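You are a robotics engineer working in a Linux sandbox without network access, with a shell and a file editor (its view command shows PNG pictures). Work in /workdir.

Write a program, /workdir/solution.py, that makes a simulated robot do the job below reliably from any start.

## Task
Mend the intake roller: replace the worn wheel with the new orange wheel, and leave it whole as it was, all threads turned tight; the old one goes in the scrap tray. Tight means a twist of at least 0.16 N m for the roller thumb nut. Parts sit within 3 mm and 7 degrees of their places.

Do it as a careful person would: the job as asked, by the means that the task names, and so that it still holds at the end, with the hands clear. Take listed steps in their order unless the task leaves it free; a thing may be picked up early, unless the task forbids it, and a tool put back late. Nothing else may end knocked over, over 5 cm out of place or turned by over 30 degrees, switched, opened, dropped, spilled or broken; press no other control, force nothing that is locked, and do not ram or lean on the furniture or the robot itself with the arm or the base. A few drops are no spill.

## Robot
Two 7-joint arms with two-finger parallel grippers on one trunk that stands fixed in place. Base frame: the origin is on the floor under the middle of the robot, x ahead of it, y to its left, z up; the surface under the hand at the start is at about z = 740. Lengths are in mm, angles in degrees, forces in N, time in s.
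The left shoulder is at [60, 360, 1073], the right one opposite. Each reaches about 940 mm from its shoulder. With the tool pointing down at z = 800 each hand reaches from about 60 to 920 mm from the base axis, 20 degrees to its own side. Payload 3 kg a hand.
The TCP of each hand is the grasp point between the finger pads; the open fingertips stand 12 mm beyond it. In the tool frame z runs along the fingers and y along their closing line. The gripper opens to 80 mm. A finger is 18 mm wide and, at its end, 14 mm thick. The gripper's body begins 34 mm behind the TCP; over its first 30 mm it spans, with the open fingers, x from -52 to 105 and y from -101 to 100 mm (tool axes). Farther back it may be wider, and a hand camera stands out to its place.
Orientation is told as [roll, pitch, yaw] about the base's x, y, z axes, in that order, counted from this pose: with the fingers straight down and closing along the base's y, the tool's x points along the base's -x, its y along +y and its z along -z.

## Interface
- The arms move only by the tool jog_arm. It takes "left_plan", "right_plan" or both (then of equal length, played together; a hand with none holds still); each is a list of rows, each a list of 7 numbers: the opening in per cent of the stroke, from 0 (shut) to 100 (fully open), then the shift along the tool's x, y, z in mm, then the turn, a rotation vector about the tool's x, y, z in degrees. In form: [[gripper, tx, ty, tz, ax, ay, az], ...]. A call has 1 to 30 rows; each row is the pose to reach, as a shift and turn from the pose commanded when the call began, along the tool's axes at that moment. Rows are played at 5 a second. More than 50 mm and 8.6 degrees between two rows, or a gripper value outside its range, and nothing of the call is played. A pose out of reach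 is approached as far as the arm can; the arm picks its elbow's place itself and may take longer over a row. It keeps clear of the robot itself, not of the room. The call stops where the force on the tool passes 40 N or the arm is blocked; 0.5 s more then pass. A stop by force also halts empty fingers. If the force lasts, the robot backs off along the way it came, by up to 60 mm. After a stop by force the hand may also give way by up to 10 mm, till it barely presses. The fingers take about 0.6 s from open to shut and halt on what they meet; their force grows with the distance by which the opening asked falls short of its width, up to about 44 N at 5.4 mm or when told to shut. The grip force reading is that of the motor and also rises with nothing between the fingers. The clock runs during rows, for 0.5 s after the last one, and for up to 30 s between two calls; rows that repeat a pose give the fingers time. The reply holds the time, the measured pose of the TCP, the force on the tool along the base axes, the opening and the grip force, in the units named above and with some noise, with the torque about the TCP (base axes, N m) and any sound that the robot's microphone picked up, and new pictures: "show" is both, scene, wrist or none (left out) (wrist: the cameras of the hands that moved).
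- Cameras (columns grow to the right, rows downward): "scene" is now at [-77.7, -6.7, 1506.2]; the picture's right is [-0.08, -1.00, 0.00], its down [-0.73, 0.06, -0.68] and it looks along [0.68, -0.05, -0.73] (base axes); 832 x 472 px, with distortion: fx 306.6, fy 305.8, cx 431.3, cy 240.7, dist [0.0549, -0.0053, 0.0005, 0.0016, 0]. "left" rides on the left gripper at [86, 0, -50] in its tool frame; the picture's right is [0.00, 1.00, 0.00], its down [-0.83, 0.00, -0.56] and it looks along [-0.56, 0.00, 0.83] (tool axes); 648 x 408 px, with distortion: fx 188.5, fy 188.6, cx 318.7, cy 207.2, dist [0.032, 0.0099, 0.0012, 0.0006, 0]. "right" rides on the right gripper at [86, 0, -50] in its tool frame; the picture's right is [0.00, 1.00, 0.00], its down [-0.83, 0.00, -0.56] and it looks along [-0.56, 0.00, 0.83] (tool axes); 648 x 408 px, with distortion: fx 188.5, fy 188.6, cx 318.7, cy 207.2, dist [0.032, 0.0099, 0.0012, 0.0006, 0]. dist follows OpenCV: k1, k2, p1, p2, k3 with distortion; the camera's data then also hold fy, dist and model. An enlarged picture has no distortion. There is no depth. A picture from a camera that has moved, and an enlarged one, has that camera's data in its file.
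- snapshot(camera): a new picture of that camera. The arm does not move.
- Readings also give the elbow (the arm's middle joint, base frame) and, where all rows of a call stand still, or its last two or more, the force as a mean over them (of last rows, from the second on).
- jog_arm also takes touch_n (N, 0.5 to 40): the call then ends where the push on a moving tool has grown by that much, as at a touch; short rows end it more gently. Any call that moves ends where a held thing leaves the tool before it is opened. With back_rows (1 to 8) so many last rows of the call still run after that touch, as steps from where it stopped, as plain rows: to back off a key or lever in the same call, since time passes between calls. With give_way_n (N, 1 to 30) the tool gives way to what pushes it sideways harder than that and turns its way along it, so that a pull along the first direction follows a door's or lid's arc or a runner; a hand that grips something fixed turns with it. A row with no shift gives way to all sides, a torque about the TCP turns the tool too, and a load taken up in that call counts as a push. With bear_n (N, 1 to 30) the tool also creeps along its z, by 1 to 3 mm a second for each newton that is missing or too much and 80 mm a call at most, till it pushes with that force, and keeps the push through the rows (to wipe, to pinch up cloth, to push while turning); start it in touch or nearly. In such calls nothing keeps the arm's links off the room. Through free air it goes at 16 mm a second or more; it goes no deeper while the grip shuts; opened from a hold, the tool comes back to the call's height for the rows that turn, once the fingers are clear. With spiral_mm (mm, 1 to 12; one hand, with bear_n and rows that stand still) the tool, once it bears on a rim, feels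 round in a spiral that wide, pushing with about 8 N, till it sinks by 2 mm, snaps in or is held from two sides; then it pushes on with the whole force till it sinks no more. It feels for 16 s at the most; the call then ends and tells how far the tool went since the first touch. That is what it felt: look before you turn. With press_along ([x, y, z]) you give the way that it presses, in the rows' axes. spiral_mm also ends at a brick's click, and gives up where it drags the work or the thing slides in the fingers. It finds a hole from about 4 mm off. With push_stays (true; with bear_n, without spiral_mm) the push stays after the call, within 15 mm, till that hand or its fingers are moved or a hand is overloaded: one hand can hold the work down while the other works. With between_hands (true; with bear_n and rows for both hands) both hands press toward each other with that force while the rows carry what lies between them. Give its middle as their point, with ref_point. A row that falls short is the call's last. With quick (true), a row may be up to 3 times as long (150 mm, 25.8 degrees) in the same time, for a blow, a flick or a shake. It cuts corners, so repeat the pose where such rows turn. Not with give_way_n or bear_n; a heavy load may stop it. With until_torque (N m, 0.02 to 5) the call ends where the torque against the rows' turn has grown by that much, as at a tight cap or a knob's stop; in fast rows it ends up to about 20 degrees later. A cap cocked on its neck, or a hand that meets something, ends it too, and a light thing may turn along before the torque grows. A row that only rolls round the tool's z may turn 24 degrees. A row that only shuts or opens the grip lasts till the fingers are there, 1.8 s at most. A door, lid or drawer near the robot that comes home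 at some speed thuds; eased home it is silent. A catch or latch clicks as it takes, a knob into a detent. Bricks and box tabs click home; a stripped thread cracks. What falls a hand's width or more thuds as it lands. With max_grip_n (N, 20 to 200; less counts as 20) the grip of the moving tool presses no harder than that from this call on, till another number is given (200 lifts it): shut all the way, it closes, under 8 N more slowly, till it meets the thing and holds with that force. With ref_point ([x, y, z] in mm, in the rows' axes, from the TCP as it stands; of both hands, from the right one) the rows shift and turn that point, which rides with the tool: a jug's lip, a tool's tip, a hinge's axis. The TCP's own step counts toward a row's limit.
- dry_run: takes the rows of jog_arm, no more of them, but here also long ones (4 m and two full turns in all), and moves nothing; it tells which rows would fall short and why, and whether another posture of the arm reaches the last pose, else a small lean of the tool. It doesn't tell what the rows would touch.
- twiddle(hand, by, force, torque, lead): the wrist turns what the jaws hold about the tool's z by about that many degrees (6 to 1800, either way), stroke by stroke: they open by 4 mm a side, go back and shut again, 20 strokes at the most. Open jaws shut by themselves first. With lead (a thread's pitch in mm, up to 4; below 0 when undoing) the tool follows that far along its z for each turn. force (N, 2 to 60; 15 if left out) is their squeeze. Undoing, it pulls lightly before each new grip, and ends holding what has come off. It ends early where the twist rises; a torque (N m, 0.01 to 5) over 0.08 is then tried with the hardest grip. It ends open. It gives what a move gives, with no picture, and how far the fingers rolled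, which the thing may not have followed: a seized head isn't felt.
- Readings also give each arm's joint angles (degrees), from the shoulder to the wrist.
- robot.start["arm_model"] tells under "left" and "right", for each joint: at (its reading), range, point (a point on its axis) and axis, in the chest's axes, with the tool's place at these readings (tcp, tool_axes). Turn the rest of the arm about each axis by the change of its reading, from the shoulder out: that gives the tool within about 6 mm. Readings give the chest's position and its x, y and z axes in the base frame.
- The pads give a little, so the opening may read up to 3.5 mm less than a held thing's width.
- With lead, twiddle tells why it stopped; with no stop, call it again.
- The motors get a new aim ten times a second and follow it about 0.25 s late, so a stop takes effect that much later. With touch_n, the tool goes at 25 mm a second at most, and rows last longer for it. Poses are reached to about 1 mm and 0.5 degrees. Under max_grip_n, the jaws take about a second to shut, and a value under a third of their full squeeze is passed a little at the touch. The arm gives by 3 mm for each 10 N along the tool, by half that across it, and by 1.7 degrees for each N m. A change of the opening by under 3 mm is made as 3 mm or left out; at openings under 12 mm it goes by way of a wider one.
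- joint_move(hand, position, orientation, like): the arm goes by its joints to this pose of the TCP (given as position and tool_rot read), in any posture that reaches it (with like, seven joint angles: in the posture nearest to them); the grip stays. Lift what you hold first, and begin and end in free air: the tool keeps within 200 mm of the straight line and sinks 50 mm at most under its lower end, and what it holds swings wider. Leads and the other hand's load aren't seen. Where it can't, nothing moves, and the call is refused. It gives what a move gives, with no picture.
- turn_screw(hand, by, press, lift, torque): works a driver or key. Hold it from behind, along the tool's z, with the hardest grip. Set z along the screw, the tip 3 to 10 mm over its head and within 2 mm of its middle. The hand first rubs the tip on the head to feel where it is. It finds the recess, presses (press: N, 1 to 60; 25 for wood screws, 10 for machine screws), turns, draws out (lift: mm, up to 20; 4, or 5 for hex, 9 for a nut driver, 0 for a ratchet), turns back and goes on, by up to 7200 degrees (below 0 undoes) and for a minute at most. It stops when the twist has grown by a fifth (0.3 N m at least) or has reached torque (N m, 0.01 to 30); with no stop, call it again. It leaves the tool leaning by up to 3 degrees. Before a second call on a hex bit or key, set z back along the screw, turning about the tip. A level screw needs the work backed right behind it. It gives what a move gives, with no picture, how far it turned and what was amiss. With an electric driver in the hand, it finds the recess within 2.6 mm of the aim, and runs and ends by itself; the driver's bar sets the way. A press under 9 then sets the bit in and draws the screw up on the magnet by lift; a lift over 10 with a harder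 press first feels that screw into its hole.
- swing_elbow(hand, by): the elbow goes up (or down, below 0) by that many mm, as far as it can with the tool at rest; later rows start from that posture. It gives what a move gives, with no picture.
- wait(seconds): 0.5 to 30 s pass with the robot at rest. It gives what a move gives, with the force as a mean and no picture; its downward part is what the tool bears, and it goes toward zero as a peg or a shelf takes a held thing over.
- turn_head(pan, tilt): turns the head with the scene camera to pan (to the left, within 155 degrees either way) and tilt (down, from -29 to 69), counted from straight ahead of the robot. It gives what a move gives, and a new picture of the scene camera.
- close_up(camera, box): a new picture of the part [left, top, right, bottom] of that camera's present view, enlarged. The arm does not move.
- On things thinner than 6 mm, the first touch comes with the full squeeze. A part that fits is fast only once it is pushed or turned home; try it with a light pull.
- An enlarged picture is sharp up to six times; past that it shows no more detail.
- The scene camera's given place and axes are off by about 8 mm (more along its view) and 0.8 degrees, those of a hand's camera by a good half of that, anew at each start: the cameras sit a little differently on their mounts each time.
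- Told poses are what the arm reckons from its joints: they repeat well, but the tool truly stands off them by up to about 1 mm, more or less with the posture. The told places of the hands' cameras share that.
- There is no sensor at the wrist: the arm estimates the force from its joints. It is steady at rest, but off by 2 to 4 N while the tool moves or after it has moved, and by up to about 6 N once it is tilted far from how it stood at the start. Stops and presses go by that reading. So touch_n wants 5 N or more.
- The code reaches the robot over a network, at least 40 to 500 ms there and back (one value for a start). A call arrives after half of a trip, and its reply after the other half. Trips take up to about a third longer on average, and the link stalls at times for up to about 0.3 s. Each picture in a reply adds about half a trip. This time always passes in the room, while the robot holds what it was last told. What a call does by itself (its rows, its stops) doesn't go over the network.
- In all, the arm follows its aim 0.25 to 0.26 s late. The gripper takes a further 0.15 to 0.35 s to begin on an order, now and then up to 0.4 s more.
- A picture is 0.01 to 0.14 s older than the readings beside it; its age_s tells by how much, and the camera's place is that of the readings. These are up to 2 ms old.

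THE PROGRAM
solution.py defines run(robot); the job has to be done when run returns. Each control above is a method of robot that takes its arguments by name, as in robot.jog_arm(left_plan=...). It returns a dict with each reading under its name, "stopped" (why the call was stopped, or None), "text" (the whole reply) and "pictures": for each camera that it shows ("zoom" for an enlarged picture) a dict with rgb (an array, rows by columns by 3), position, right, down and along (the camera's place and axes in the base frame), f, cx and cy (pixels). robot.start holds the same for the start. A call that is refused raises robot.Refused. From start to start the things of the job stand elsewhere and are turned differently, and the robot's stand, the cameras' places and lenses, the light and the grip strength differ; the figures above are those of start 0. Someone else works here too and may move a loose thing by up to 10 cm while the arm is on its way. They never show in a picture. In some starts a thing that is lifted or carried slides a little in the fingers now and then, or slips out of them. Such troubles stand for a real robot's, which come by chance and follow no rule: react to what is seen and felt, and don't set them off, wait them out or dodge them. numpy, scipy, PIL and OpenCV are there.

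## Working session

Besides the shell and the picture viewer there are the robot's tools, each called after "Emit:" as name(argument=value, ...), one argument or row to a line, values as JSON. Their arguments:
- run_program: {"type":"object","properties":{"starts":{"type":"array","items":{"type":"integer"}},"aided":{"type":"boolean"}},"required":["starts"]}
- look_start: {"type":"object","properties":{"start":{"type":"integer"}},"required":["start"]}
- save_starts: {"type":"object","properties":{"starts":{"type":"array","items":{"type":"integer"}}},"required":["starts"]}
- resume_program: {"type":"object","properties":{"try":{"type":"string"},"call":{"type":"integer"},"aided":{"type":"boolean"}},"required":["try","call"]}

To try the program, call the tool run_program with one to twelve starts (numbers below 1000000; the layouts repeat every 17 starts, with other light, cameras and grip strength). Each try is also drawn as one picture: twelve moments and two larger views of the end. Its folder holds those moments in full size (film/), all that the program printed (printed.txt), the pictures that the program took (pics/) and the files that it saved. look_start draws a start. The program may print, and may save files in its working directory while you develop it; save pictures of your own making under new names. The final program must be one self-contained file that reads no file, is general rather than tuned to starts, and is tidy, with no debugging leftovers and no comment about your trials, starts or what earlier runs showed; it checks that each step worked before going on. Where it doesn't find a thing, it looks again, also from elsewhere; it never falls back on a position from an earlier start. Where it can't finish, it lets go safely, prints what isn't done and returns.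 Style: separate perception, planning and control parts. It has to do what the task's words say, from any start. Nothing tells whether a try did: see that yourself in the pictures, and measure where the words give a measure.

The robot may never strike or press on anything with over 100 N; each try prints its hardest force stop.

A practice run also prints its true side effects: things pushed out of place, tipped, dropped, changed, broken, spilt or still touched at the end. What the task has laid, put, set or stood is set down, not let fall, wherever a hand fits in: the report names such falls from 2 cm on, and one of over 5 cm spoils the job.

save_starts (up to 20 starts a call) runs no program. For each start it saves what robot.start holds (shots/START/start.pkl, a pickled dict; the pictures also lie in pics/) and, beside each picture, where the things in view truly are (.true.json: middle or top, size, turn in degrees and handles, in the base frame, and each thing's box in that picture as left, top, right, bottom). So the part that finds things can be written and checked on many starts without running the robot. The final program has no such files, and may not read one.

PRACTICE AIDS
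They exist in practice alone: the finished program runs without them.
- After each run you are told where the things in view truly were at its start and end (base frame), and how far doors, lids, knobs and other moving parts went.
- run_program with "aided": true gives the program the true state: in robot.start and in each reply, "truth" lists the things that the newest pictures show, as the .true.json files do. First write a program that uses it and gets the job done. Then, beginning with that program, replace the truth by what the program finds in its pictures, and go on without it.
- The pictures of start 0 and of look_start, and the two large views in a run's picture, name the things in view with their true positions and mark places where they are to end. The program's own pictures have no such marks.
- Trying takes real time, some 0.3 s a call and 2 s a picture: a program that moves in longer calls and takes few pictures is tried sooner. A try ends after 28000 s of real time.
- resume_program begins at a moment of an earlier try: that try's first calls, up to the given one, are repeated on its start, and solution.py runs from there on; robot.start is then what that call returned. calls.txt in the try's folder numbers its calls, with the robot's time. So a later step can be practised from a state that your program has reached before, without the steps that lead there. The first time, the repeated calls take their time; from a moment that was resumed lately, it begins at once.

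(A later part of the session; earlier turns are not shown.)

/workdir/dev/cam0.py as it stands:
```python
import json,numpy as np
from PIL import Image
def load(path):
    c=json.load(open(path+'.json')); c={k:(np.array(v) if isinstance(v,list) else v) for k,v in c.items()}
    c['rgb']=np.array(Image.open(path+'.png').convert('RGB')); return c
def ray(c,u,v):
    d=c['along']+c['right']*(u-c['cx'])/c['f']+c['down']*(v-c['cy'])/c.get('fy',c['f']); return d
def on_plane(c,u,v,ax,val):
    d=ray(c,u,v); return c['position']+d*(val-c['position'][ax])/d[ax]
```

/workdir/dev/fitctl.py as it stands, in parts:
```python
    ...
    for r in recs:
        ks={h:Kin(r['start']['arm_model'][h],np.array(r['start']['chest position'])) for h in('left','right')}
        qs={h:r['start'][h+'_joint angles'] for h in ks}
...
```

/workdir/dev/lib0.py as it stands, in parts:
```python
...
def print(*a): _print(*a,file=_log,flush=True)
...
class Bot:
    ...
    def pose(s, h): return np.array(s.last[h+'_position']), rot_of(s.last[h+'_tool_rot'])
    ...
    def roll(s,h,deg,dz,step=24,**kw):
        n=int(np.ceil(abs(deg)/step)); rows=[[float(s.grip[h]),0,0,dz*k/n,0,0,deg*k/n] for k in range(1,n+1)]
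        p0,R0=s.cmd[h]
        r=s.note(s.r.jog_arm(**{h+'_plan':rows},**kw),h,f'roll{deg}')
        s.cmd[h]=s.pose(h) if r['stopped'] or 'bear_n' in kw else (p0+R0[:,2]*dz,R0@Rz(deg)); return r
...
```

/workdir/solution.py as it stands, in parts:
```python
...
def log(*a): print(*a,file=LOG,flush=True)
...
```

View /workdir/view/m.png

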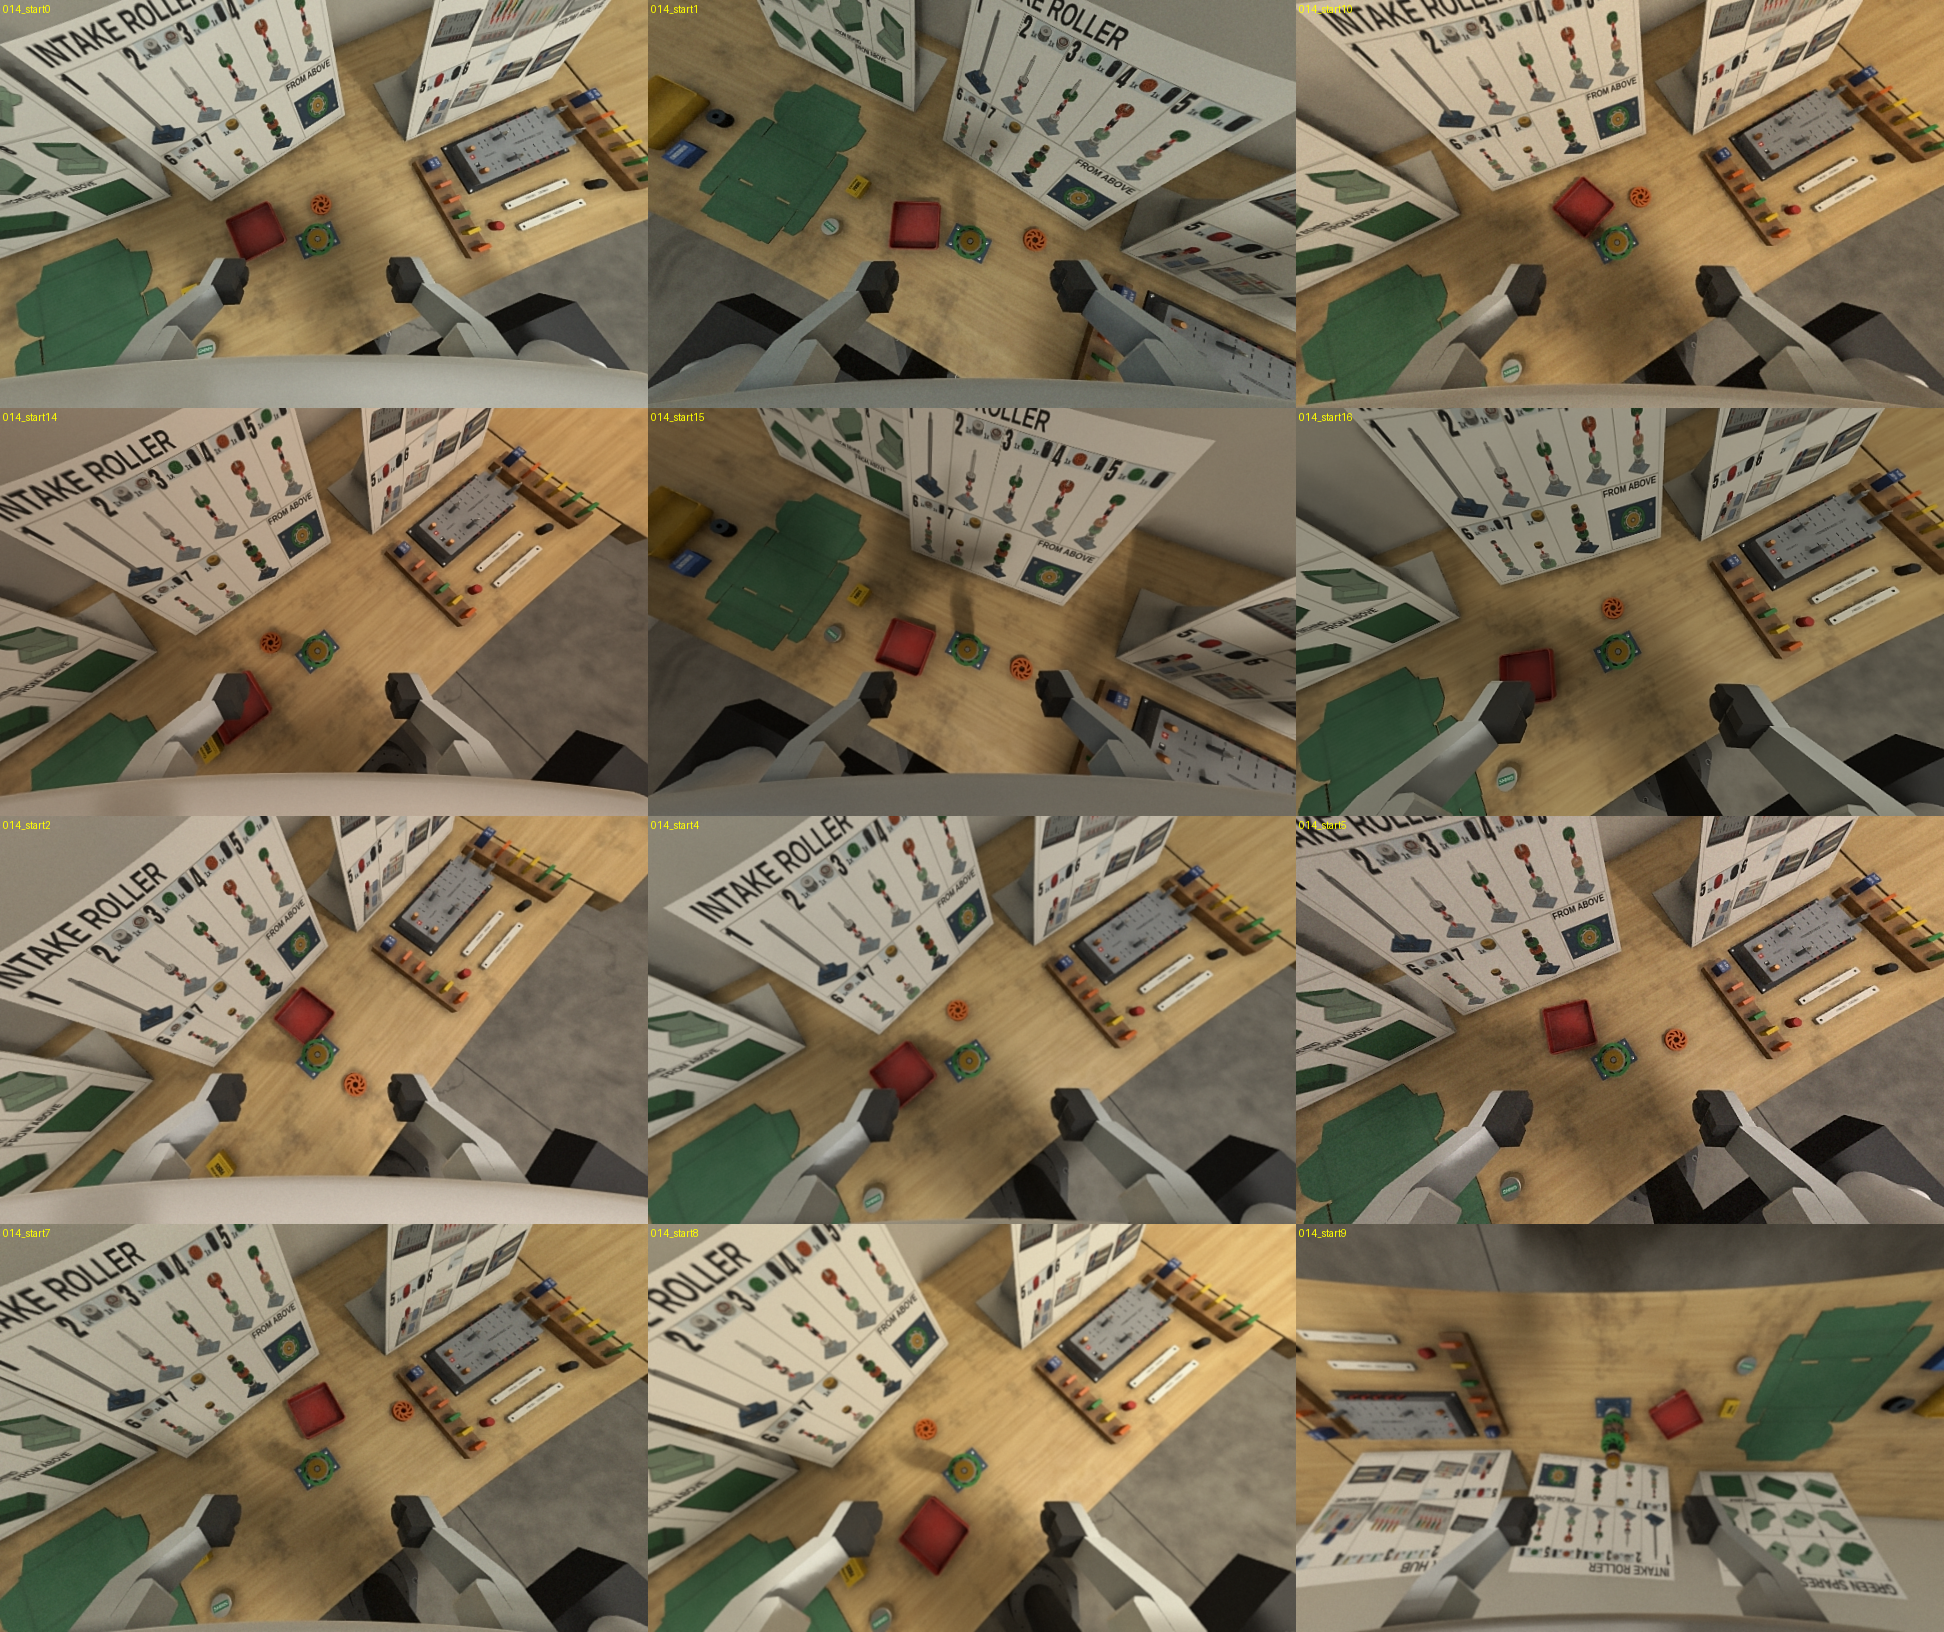

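```bash
cd /workdir; mkdir -p src; cat > src/p3a_view.py <<'E'


# ---------------------------------------------------------------- perception: pictures and colours

@dataclass
class View:
    """A picture with its camera. `axes` holds the picture's right, down and along as columns."""
    rgb: np.ndarray
    position: np.ndarray
    axes: np.ndarray
    focus: np.ndarray
    centre: np.ndarray
    distortion: np.ndarray

    @classmethod
    def of(cls, picture):
        axes = np.column_stack([picture[key] for key in ("right", "down", "along")])
        return cls(np.asarray(picture["rgb"], np.float32), np.array(picture["position"], float),
                   Rotation.from_matrix(axes).as_matrix(), np.array([picture["f"], picture.get("fy", picture["f"])]),
                   np.array([picture["cx"], picture["cy"]]), np.array(picture.get("dist", np.zeros(5)), float))

    def remounted(self, tool, mount):
        """The view with the camera's seat corrected by a shift (mm) and a turn (degrees) in tool axes."""
        turn = Rotation.from_rotvec(tool @ mount[3:], degrees=True).as_matrix()
        return replace(self, position=self.position + tool @ mount[:3], axes=turn @ self.axes)

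    def project(self, points):
        seen = (points - self.position) @ self.axes
        ahead = seen[..., 2] > 0.3 * np.linalg.norm(seen, axis=-1)
        x, y = np.moveaxis(seen[..., :2] / np.where(ahead, seen[..., 2], 1.0)[..., None], -1, 0)
        k1, k2, p1, p2, k3 = self.distortion
        r2 = x * x + y * y
        gain = 1 + r2 * (k1 + r2 * (k2 + r2 * k3))
        bent = np.stack([x * gain + 2 * p1 * x * y + p2 * (r2 + 2 * x * x),
                         y * gain + 2 * p2 * x * y + p1 * (r2 + 2 * y * y)], -1)
        return np.where(ahead[..., None], bent * self.focus + self.centre, -1e4)

    def shows(self, points):
        pixel = self.project(points)
        return ((pixel >= 0) & (pixel <= np.array(self.rgb.shape[1::-1]) - 1)).all(-1)

    def sample(self, image, points):
        """The values of `image` where a two-dimensional array of points appears; zero outside the picture."""
        return cv2.remap(np.asarray(image, np.float32), self.project(points).astype(np.float32), None, cv2.INTER_LINEAR)

    def pixel_size(self, point):
        return float((point - self.position) @ self.axes[:, 2] / self.focus[0])

    def box_around(self, point, radius):
        """A box of the picture's own shape that holds a ball of this radius."""
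        size = np.array(self.rgb.shape[1::-1], float)
        half = size * min(0.5, radius / self.pixel_size(point) / size[1])
        middle = np.clip(self.project(point), half, size - half)
        return [int(round(v)) for v in (*(middle - half), *(middle + half))]


def level_grid(centre, reach, cell):
    """Points of a level square about `centre`, indexed [x, y]."""
    line = np.arange(-round(reach / cell), round(reach / cell) + 1) * cell
    x, y = np.meshgrid(line, line, indexing="ij")
    return centre + np.stack([x, y, np.zeros_like(x)], -1)


def log_colour(rgb, blur=0.7):
    """Redness, blueness and brightness as logarithms: light and colour cast only shift them."""
    r, g, b = np.moveaxis(np.log(cv2.GaussianBlur(rgb, (0, 0), blur) + 4.0), -1, 0)
    return np.stack([r - g, b - g, (r + g) / 2], -1)


def wood_colour(view):
    """The commonest warm colour of a wide view, which is the bench's."""
    colour = log_colour(view.rgb).reshape(-1, 3)
    colour = colour[(colour[:, 0] - colour[:, 1] > 0.5) & (colour[:, 0] > 0.0) & (colour[:, 2] > 3.8)]
    mode = np.median(colour, axis=0)
    for reach in (0.2, 0.1, 0.07):
        mode = np.median(colour[np.linalg.norm(colour[:, :2] - mode[:2], axis=1) < reach], axis=0)
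    return mode
E
cat > dev/common.py <<'E'
import pickle,glob,sys,time
for f in ('p0_head','p1_geometry','p2_parts','p3a_view','p3b_fit','p3c_find','p4_plan'):
    try: exec(compile(open(f'/workdir/src/{f}.py').read(),f,'exec'))
    except FileNotFoundError: pass
np.set_printoptions(precision=2,suppress=True,linewidth=170)
from PIL import Image,ImageDraw
def recs(pat='runs/014_*/rec.pkl'):
    return {int(f.split('start')[1].split('/')[0]):pickle.load(open(f,'rb')) for f in sorted(glob.glob(pat))}
def tr(r,name):
    for src in [r['start']]+list(r['shots'].values()):
        for t in src.get('truth') or []:
            if t['name']==name: return t
def sheet(ims,cols,path='view/m.png'):
    ims=[Image.fromarray(np.clip(i,0,255).astype(np.uint8)) if isinstance(i,np.ndarray) else i for i in ims]
    w=max(i.width for i in ims);h=max(i.height for i in ims)
    M=Image.new('RGB',(w*cols,h*((len(ims)+cols-1)//cols)))
    for k,i in enumerate(ims): M.paste(i,(k%cols*w,k//cols*h))
    M.save(path)
E
cat > dev/col.py <<'E'
exec(open('dev/common.py').read())
R=recs(); S={}
def ring(c,r0,r1,z):
    a=np.radians(np.arange(0,360,6)); return np.array([[[c[0]+r*np.cos(t),c[1]+r*np.sin(t),z] for t in a] for r in np.linspace(r0,r1,4)])
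for k,r in R.items():
    if 'above' not in r['shots']: continue
    X=tr(r,'roller thumb nut')['centre']; v=View.of(r['shots']['above']['pic']); w=wood_colour(v); ws=wood_colour(View.of(r['start']['pictures']['scene']))
    print(k,w,ws, wood_colour(View.of(r['shots']['rol scrap']['pic'])))
    def add(n,tag,P):
        v=View.of(r['shots'][tag]['pic']); S.setdefault(n,[]).append(np.median(v.sample(log_colour(v.rgb),P).reshape(-1,3),0)-w)
    add('gold','nut0',ring(X,7,10,957)); add('goldv','nut_v',ring(X,7,9,957)); add('green','nut0',ring(X,22,24,907)); add('stud','nut0',ring(X,0,2,957))
    add('orange','orange wheel',ring(tr(r,'orange wheel')['centre'],9,23,753)); add('red','rol scrap',ring(tr(r,'rol scrap')['top'],5,40,744))
    add('blue','above',np.array([[[X[0]+a,X[1]+b,746] for a in (-8,0,8) for b in (-44,44)]]))
    add('carton','above',ring(np.array(X)+[0,480,0],0,20,741))
    add('holder','above',np.array([[[X[0]+a,X[1]-330+b,759] for a in range(-150,50,10) for b in (-14,-10)]]))
    L=tr(r,'intake roller leaflet') or [t for t in r['shots']['above']['truth'] if 'leaflet' in t['name']][0]
    add('paper','above',ring(L['centre'],0,20,870))
for n,v in S.items(): v=np.array(v); print(n,np.median(v,0),v.min(0),v.max(0))
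E
python3 dev/col.py
```

```text
0 [ 0.17 -0.4   4.97] [ 0.18 -0.41  4.87] [ 0.18 -0.41  4.68]Traceback (most recent call last):
  File "/workdir/dev/col.py", line 16, in <module>
    L=tr(r,'intake roller leaflet') or [t for t in r['shots']['above']['truth'] if 'leaflet' in t['name']][0]
                                       ~~~~~~~~~~~~~~~~~~~~~~~~~~~~~~~~~~~~~~~~~~~~~~~~~~~~~~~~~~~~~~~~~~~^^^
IndexError: list index out of range
```

```bash
cd /workdir; sed -i "s/    L=tr(r,'intake.*/    L={'centre':np.array(X)+[310,60,0]}/; s/ring(L\['centre'\],0,20,870)/ring(L['centre'],0,40,870)/" dev/col.py; python3 dev/col.py
```

```text
0 [ 0.17 -0.4   4.97] [ 0.18 -0.41  4.87] [ 0.18 -0.41  4.68]
1 [ 0.16 -0.4   4.73] [ 0.21 -0.45  4.62] [ 0.17 -0.41  4.76]
10 [ 0.24 -0.47  4.92] [ 0.2  -0.41  4.9 ] [ 0.25 -0.48  4.7 ]
14 [ 0.26 -0.45  4.93] [ 0.25 -0.46  4.84] [ 0.27 -0.46  4.56]
15 [ 0.22 -0.44  4.57] [ 0.2  -0.42  4.62] [ 0.23 -0.43  4.85]
16 [ 0.19 -0.43  4.75] [ 0.19 -0.47  4.8 ] [ 0.19 -0.44  4.61]
2 [ 0.21 -0.41  5.05] [ 0.19 -0.44  5.05] [ 0.22 -0.4   5.04]
4 [ 0.18 -0.4   4.9 ] [ 0.2  -0.42  4.98] [ 0.19 -0.41  4.81]
5 [ 0.23 -0.4   4.91] [ 0.19 -0.4   4.68] [ 0.24 -0.41  4.58]
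7 [ 0.19 -0.43  4.85] [ 0.22 -0.42  4.78] [ 0.2  -0.43  4.84]
8 [ 0.2  -0.45  5.1 ] [ 0.24 -0.43  5.04] [ 0.22 -0.46  4.76]
gold [ 0.11 -0.87 -0.44] [ 0.1  -1.12 -0.59] [ 0.13 -0.7  -0.23]
goldv [ 0.03 -0.68 -0.36] [ 0.01 -0.77 -0.71] [ 0.06 -0.04  0.46]
green [-0.62 -0.24 -0.76] [-0.93 -0.32 -0.99] [-0.01 -0.01 -0.41]
stud [ 0.11 -0.81 -0.48] [-0.16 -1.08 -1.11] [ 0.24  0.32 -0.34]
orange [ 0.52 -0.35 -0.18] [ 0.51 -0.43 -0.54] [ 0.56 -0.29  0.13]
red [ 0.74  0.26 -0.59] [ 0.7   0.23 -0.81] [ 0.8   0.27 -0.17]
blue [-0.35  0.4  -0.67] [-0.43  0.06 -1.01] [-0.22  0.45 -0.43]
carton [-0.2   0.3  -0.57] [-0.63  0.06 -5.1 ] [-0.16  0.45  0.09]
holder [ 0.08  0.03 -0.24] [-0.2  -0.05 -0.34] [0.11 0.33 0.02]
paper [-0.15  0.31  0.23] [-0.16  0.29  0.06] [-0.14  0.33  0.41]
```

```bash
cd /workdir; cat > dev/shape.py <<'E'
exec(open('dev/common.py').read()); exec(open('dev/cam0.py').read())
out=[]
def centre_on(v,z,u):
    d=v.axes@np.r_[(np.array(u)-v.centre)/v.focus,1]; return v.position+d*(z-v.position[2])/d[2]
for f,z,u,reach in (('runs/009_start0/pics/072_zoom',752.7,(336,162),30),('runs/009_start0/pics/040_zoom',749,(318,183),20),('runs/009_start0/pics/088_zoom',765,(350,177),15),('runs/009_start0/pics/043_zoom',938.5,(321,166),12)):
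    v=View.of(load(f)); c=centre_on(v,z,u); g=level_grid(c,reach,reach/300); im=v.sample(v.rgb,g)
    im=np.clip(im,0,255); im=255*(im/255)**0.6
    im=Image.fromarray(np.flipud(im.transpose(1,0,2)).astype(np.uint8)); out.append(im)
R=recs('runs/014_start2/rec.pkl')[2]
v=View.of(R['shots']['nut0']['pic']); g=level_grid(centre_on(v,957,(324,170)),20,20/300); out.append(np.flipud(v.sample(v.rgb,g).transpose(1,0,2)))
v=View.of(R['shots']['orange wheel']['pic']); g=level_grid(np.array(tr(R,'orange wheel')['centre'])+[0,0,6.4],36,36/300); out.append(np.flipud(v.sample(v.rgb,g).transpose(1,0,2))); print(tr(R,'orange wheel'))
sheet(out,3)
E
python3 dev/shape.py
```

```text
{'name': 'orange wheel', 'centre': [597.0, -240.0, 746.0], 'size': [51.0, 51.0, 13.0], 'yaw': -46.0, 'tilt': 0, 'foot_top_z': [740.0, 753.0]}
```

View /workdir/view/m.png

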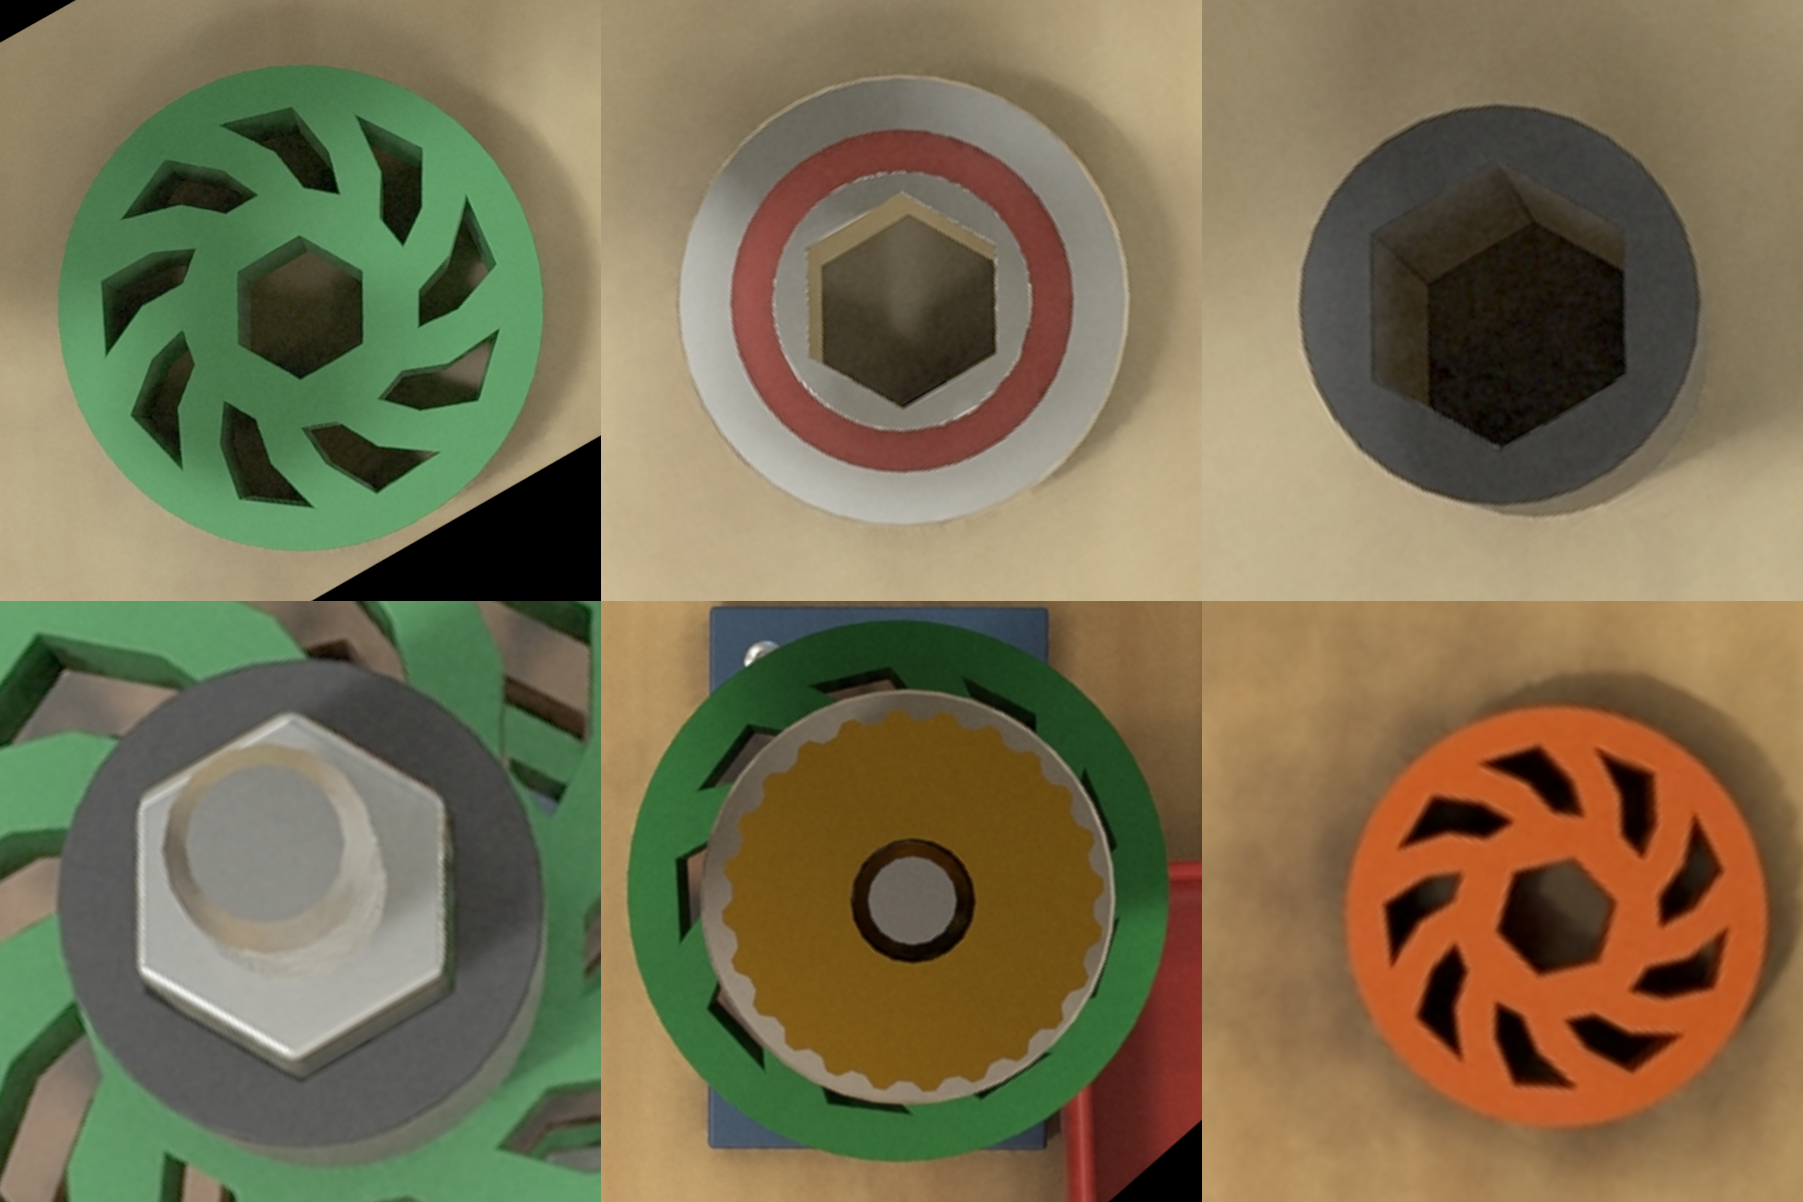

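```bash
cd /workdir; cat > src/p1_geometry.py <<'E'


# ---------------------------------------------------------------- geometry

UP = np.array([0.0, 0.0, 1.0])
FINGERS_DOWN = np.diag([1.0, -1.0, -1.0])


class Trouble(Exception):
    """A step did not work."""


def wrap(angle, period=360.0):
    return (angle + period / 2) % period - period / 2


def direction(heading):
    angle = np.radians(heading)
    return np.stack([np.cos(angle), np.sin(angle), np.zeros_like(angle)], -1)


def level_distance(a, b):
    return np.linalg.norm((a - b)[..., :2], axis=-1)


def pose_at(position, heading, tilt, bank=0.0):
    """Poses of the TCP are arrays [x, y, z, heading, tilt, bank], one or many.

    The camera's side of the hand faces `heading`, the fingers lean that way by `tilt`, and
    `bank` slants their closing line. Headings are not wrapped, so they tell the way to turn.
    """
    return np.stack(np.broadcast_arrays(*np.moveaxis(position, -1, 0), heading, tilt, bank), -1).astype(float)


def tool_axes(pose):
    angles = np.stack([pose[..., 3], pose[..., 5], -pose[..., 4]], -1)
    turn = Rotation.from_euler("ZXY", angles.reshape(-1, 3), degrees=True).as_matrix()
    return (turn @ FINGERS_DOWN).reshape(*pose.shape[:-1], 3, 3)


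def pose_from(position, axes, near_heading):
    heading, bank, pitch = Rotation.from_matrix(axes @ FINGERS_DOWN).as_euler("ZXY", degrees=True)
    return pose_at(position, near_heading + wrap(heading - near_heading), -pitch, bank)


def shifted(pose, by=(0.0, 0.0, 0.0), turn=0.0):
    return pose + pose_at(np.asarray(by, float), turn, 0.0)


def at_height(place, z):
    place = np.array(place, float)
    place[..., 2] = z
    return place


def steps_between(start, goal, step, turn=8.0):
    """Evenly spaced poses after `start` up to `goal`; many pairs share one count."""
    way = goal - start
    count = max(np.linalg.norm(way[..., :3], axis=-1).max() / step, np.linalg.norm(way[..., 3:], axis=-1).max() / turn)
    count = max(1, int(np.ceil(count)))
    return [start + way * k / count for k in range(1, count + 1)]


@dataclass(frozen=True)
class Frame:
    """Where a part is: the middle of its underside, and axes with z along the bore and x to one of its corners."""
    origin: np.ndarray
    axes: np.ndarray

    @classmethod
    def upright(cls, origin, yaw=0.0):
        return cls(np.array(origin, float), Rotation.from_euler("z", yaw, degrees=True).as_matrix())

    @classmethod
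    def of_tool(cls, pose):
        return cls(pose[:3], tool_axes(pose))

    @property
    def yaw(self):
        return float(np.degrees(np.arctan2(self.axes[1, 0] - self.axes[0, 1], self.axes[0, 0] + self.axes[1, 1])))

    @property
    def lean(self):
        return float(np.degrees(np.arccos(np.clip(self.axes[2, 2], -1, 1))))

    def place(self, points):
        return self.origin + points @ self.axes.T

    def moved(self, change):
        """Shifted by change[:3] and turned about its origin by the rotation vector change[3:]."""
        return Frame(self.origin + change[:3], Rotation.from_rotvec(change[3:], degrees=True).as_matrix() @ self.axes)

    def carrying(self, inner):
        return Frame(self.place(inner.origin), self.axes @ inner.axes)

    def seen_from(self, outer):
        return Frame((self.origin - outer.origin) @ outer.axes, outer.axes.T @ self.axes)
E
cat > src/p2_parts.py <<'E'


# ---------------------------------------------------------------- the parts

def circle(radius, z, count=48):
    """Outlines are arrays of edge points, each with the edge's direction."""
    angles = np.arange(count) * 360.0 / count
    return np.stack([radius * direction(angles) + z * UP, direction(angles + 90)], 1)


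def polygon(radii, angles, z, shares=(0.3, 0.5, 0.7)):
    corners = np.reshape(radii, (-1, 1)) * direction(np.asarray(angles, float)) + z * UP
    sides = np.roll(corners, -1, 0) - corners
    ways = sides / np.linalg.norm(sides, axis=1, keepdims=True)
    return np.concatenate([np.stack([corners + share * sides, ways], 1) for share in shares])


def hexagon(across_flats, z):
    return polygon(across_flats / np.sqrt(3), np.arange(6) * 60, z, np.linspace(0.15, 0.85, 8))


def wheel_outline(z):
    radii, angles = [12.65, 16.7, 21.0, 21.0, 16.7, 12.65], np.array([1.5, 11.5, 22.0, 43.0, 30.8, 19.0])
    windows = [polygon(radii, angles + 40 * k, z, (0.35, 0.65)) for k in range(9)]
    return np.concatenate([circle(25.4, z, 72), hexagon(13.1, z), *windows])


@dataclass(frozen=True, eq=False)
class Kind:
    name: str
    radius: float
    height: float
    outline: np.ndarray     # the edges of the top face
    period: float           # the outline repeats after this turn; 0 if it is round
    colour: tuple           # redness and blueness against the bench's wood
    shade: tuple            # least and most brightness against the wood
    face: float             # a radius at which the top face has that colour all round
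    tilt: float = 45.0      # how the hand leans to hold it


GREEN_WHEEL = Kind("green wheel", 25.4, 12.7, wheel_outline(12.7), 120, (-0.78, -0.25), (-1.6, 0.5), 23.2)
ORANGE_WHEEL = replace(GREEN_WHEEL, name="orange wheel", colour=(0.53, -0.35), shade=(-1.2, 0.7))
WORN_WHEEL = replace(GREEN_WHEEL, name="worn wheel", colour=(0.15, 0.08), shade=(-1.4, 0.3))
SPACER = Kind("spacer", 10.3, 25.0, np.concatenate([circle(10.3, 25.0), hexagon(13.1, 25.0)]),
              60, (-0.2, 0.42), (-3.0, -0.6), 9.0)
BEARING = Kind("bearing", 15.55, 8.8, np.concatenate([*(circle(r, 8.8) for r in (15.55, 11.85, 8.95)), hexagon(13.1, 8.8)]),
               60, (-0.15, 0.33), (-1.0, 1.0), 13.7)
NUT = Kind("thumb nut", 12.85, 16.0, np.concatenate([circle(12.55, 16.0, 100), circle(4.1, 16.0)]),
           0, (0.1, -0.82), (-1.3, 0.7), 8.5, tilt=0.0)
SHAFT_END = Kind("shaft", 7.3, 0.0, hexagon(12.6, 0.0), 60, (-0.15, 0.33), (-1.2, 1.0), 5.3)

# From the bottom up: each part that is handled, and how high its underside sits above the bench.
STACK = ((WORN_WHEEL, 117.2), (SPACER, 129.9), (GREEN_WHEEL, 154.9), (SPACER, 167.6), (BEARING, 192.4), (NUT, 201.2))
HEX_TOP, STUD_TOP = 198.5, 216.5
PITCH = 1.25
TRAY_HALF, TRAY_FLOOR, TRAY_RIM = 55.0, 4.0, 28.0
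RED, BLUE = (0.74, 0.26), (-0.36, 0.42)
E
cat > src/p3b_fit.py <<'E'


# ---------------------------------------------------------------- perception: fitting outlines

@dataclass(frozen=True)
class Fit:
    frame: Frame
    share: float    # of the outline that lies on an edge of the picture


def edge_normals(view, frame, outline):
    pixels = view.project(frame.place(outline[:, 0]))
    along = view.project(frame.place(outline[:, 0] + 0.1 * outline[:, 1])) - pixels
    along /= np.linalg.norm(along, axis=1, keepdims=True) + 1e-9
    return pixels, along[:, ::-1] * [1, -1]


def sweep_outline(view, kind, guess, reach):
    """The level shift within `reach` and the turn about the bore that put most of the outline on edges."""
    scale = view.pixel_size(guess.origin)
    smooth = np.log(cv2.GaussianBlur(view.rgb, (0, 0), max(0.8, 0.4 / scale)) + 12.0)
    gx, gy = (cv2.Sobel(smooth, cv2.CV_32F, *order, scale=0.125 / scale) for order in ((1, 0), (0, 1)))
    tensor = np.stack([(gx * gx).sum(-1), (gx * gy).sum(-1), (gy * gy).sum(-1)], -1)
    shifts = level_grid(np.zeros(3), reach, 0.8).reshape(-1, 3)
    outline = kind.outline[::1 + len(kind.outline) // 110]
    best = (-np.inf, guess)
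    for turn in np.arange(0, max(kind.period, 1), 4.0):
        frame = guess.carrying(Frame.upright(np.zeros(3), wrap(turn, max(kind.period, 1))))
        nx, ny = edge_normals(view, frame, outline)[1].T
        xx, xy, yy = np.moveaxis(view.sample(tensor, frame.place(outline[:, 0]) + shifts[:, None]), -1, 0)
        across = np.maximum(xx * nx * nx + 2 * xy * nx * ny + yy * ny * ny, 0)
        score = np.tanh((np.sqrt(across) - 2 * np.sqrt(np.maximum(xx + yy - across, 0))).clip(0) / 0.5).mean(1)
        if score.max() > best[0]:
            best = (score.max(), Frame(frame.origin + shifts[score.argmax()], frame.axes))
    return best[1]


def nearest_edges(image, pixels, normals, reach):
    """How far along each normal the likeliest edge lies, in pixels, and whether there is one."""
    steps = np.arange(-np.ceil(2 * reach) - 2, np.ceil(2 * reach) + 3) / 2
    lines = (pixels[:, None] + steps[:, None] * normals[:, None]).astype(np.float32)
    profile = cv2.remap(image, lines, None, cv2.INTER_CUBIC, borderMode=cv2.BORDER_REPLICATE)
    slope = np.linalg.norm(profile[:, 2:] - profile[:, :-2], axis=-1) / (profile.mean((1, 2))[:, None] + 15.0)
    peaks = (slope[:, 1:-1] >= slope[:, :-2]) & (slope[:, 1:-1] >= slope[:, 2:])
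    index = (peaks * slope[:, 1:-1] * np.exp(-(steps[2:-2] / reach) ** 2)).argmax(1)
    before, peak, after = (slope[np.arange(len(index)), index + k] for k in range(3))
    fraction = np.clip((before - after) / (2 * (before - 2 * peak + after) - 1e-9), -0.5, 0.5)
    return steps[2:-2][index] + fraction / 2, peaks.any(1) & (peak > 0.05)


def refine_outline(view, outline, guess, freedom):
    """Pulls the outline onto the picture's edges; `freedom` is how far the frame may plausibly shift and turn."""
    image, scale = cv2.GaussianBlur(view.rgb, (0, 0), 1.0), view.pixel_size(guess.origin)
    change = np.zeros(6)
    for reach in (1.6, 1.2, 0.9, 0.7, 0.5, 0.5, 0.5):
        frame = guess.moved(change)
        pixels, normals = edge_normals(view, frame, outline)
        gaps, found = nearest_edges(image, pixels, normals, max(2.0, reach / scale))
        found &= view.shows(frame.place(outline[:, 0]))
        nudged = [view.project(guess.moved(change + 0.01 * step).place(outline[:, 0])) for step in np.eye(6)]
        slopes = np.stack([((moved - pixels) * normals).sum(1) / 0.01 for moved in nudged], 1)
        step, spread = np.zeros(6), max(0.6, reach / scale / 3)
        for _ in range(4):
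            weights = found / (1 + ((gaps - slopes @ step) / spread) ** 2)
            normal = slopes.T @ (slopes * weights[:, None]) + np.diag(1 / np.square(freedom))
            step = np.linalg.solve(normal, slopes.T @ (weights * gaps) - change / np.square(freedom))
        change += step
    return Fit(guess.moved(change), float(np.mean(found & (np.abs(gaps - slopes @ step) < max(1.0, 0.35 / scale)))))


LEVEL = (5.0, 5.0, 3.0, 0.01, 0.01, 5.0)
LOOSE = (5.0, 5.0, 3.0, 3.0, 3.0, 5.0)


def fit_outline(view, kind, guess, reach, freedom=LEVEL):
    return refine_outline(view, kind.outline, sweep_outline(view, kind, guess, reach), freedom)


def solve_mount(sightings):
    """The camera's seat on the hand, from views of one fixed point.

    A sighting is the view with the told seat, the tool's axes and where the point appeared in that view.
    Returns the seat's correction, the point and the worst misfit across a line of sight.
    """
    def misfits(unknown):
        rows = []
        for view, tool, seen in sightings:
            true = view.remounted(tool, unknown[:6])
            error = (unknown[6:] - true.position) @ true.axes @ view.axes.T - (seen - view.position)
            sight = (seen - view.position) / np.linalg.norm(seen - view.position)
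            rows.append([*(error - (error @ sight) * sight), (error @ sight) / 4])
        return np.array(rows)

    prior = 0.3 / np.array([4.0, 4.0, 4.0, 0.4, 0.4, 0.4])
    start = np.concatenate([np.zeros(6), np.mean([seen for _, _, seen in sightings], 0)])
    unknown = optimize.least_squares(lambda x: np.concatenate([misfits(x).ravel(), prior * x[:6]]), start).x
    return unknown[:6], unknown[6:], np.linalg.norm(misfits(unknown), axis=1)
E
cat > dev/t_cal.py <<'E'
exec(open('dev/common.py').read())
R=recs()
for k,r in R.items():
    if 'nut0' not in r['shots']: continue
    X=np.array([*tr(r,'roller thumb nut')['centre'][:2],941.2]); S=[]; sh=[]; t0=time.time()
    for tag in ('nut0','nut1','nut2','nut_v','nut_v2','fingers_t'):
        s=r['shots'][tag]; v=View.of(s['pic'])
        f=fit_outline(v,NUT,Frame.upright(X),12,(5,5,8,.01,.01,.01)); S.append((v,s['tcp'][1],f.frame.origin)); sh.append(f.share)
    m,P,e=solve_mount(S)
    s=r['shots']['orange wheel']; W=tr(r,'orange wheel'); v=View.of(s['pic']).remounted(s['tcp'][1],m); c=np.array([*W['centre'][:2],740.])
    f=fit_outline(v,ORANGE_WHEEL,Frame.upright(c),5)
    print(k,'m',m,'P',P-X,'e',e.max().round(2),'sh',np.min(sh).round(2),'| wheel',f.frame.origin-c,round(wrap(f.frame.yaw-W['yaw'],120),1),round(f.share,2),round(time.time()-t0,1))
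E
python3 dev/t_cal.py
```

```text
0 m [-1.77  0.1  -4.23 -0.34 -0.46 -0.17] P [-0.66 -0.61  2.12] e 2.25 sh 0.58 | wheel [-0.03 -0.1  -5.07] 59.6 0.78 0.5
1 m [-8.86 -4.31 -0.07 -0.15  0.5  -0.17] P [-0.17  0.6   1.16] e 0.8 sh 0.71 | wheel [-0.35  0.45 -3.55] -0.3 1.0 0.5
10 m [-5.49 -3.47  1.73  0.03  0.3  -0.11] P [-0.09 -0.61  1.27] e 1.55 sh 0.61 | wheel [-0.17 -0.31 -4.05] 59.7 0.77 0.4
14 m [ 0.31  0.12 -1.84 -0.27  0.12 -0.22] P [0.8  0.1  1.85] e 1.96 sh 0.72 | wheel [ 1.26  0.27 -7.64] -59.8 0.77 0.4
15 m [-1.17  0.94 -2.09  0.03 -0.17  0.18] P [ 0.39 -0.98  1.53] e 1.96 sh 0.57 | wheel [ 0.86 -1.21 -6.45] -0.8 1.0 0.4
16 m [-13.93  -2.26  12.35  -0.18  -0.22   1.01] P [-0.67  0.8  -2.53] e 3.09 sh 0.37 | wheel [-1.04 -0.6  -3.33] 57.9 0.78 0.4
2 m [-3.93  0.36 -3.4  -0.2  -0.13 -0.2 ] P [ 0.28 -0.93  2.1 ] e 1.04 sh 0.57 | wheel [ 0.35 -1.04 -3.47] 59.4 0.76 0.4
4 m [-1.98 -5.09  3.61 -0.39  0.05 -0.27] P [0.24 1.17 1.1 ] e 1.01 sh 0.6 | wheel [ 0.69  1.02 -1.95] -59.9 0.76 0.4
5 m [-5.1   1.51  8.06  0.15 -0.38  0.17] P [-0.01 -1.07  0.57] e 0.42 sh 0.64 | wheel [-0.25 -1.89 -2.65] -0.8 1.0 0.4
7 m [-3.29  0.12  3.42 -0.3   0.19 -0.33] P [-0.06  1.03  1.16] e 1.54 sh 0.55 | wheel [-0.22  0.95 -4.77] 59.4 0.76 0.4
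8 m [-3.72  2.55  7.1  -0.03  0.28 -0.05] P [0.01 1.07 0.83] e 0.59 sh 0.69 | wheel [-0.67  0.98 -2.51] -0.4 0.98 0.4
```

```bash
cd /workdir; cat >> dev/common.py <<'E'
def drawfit(v,outline,frame,size=300,rad=None,label=''):
    p=v.project(frame.place(outline[:,0])); c=p.mean(0); r=np.abs(p-c).max()*1.3 if rad is None else rad/v.pixel_size(frame.origin)
    k=size/2/r; M=np.array([[k,0,size/2-k*c[0]],[0,k,size/2-k*c[1]]])
    im=cv2.warpAffine(255*(np.clip(v.rgb,0,255)/255)**0.7,M,(size,size),flags=cv2.INTER_CUBIC).clip(0,255).astype(np.uint8)
    for q in (p-c)*k+size/2: cv2.circle(im,(int(q[0]*8),int(q[1]*8)),6,(0,255,255),-1,cv2.LINE_AA,3)
    cv2.putText(im,label,(2,12),0,0.42,(255,255,0),1,cv2.LINE_AA); return im
E
cat > dev/t_cal2.py <<'E'
exec(open('dev/common.py').read())
R=recs(); ims=[]
for k in (0,16,14,15):
    r=R[k]; X=np.array([*tr(r,'roller thumb nut')['centre'][:2],941.2])
    for tag in ('nut0','nut1','nut2','nut_v','nut_v2','fingers_t'):
        s=r['shots'][tag]; v=View.of(s['pic'])
        f=fit_outline(v,NUT,Frame.upright(X),12,(5,5,8,.01,.01,.01)); ims.append(drawfit(v,NUT.outline,f.frame,label=f'{k} {tag} {(f.frame.origin-X).round(1)} {f.share:.2f}'))
sheet(ims,6)
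E
python3 dev/t_cal2.py
```

```text
(no output)
```

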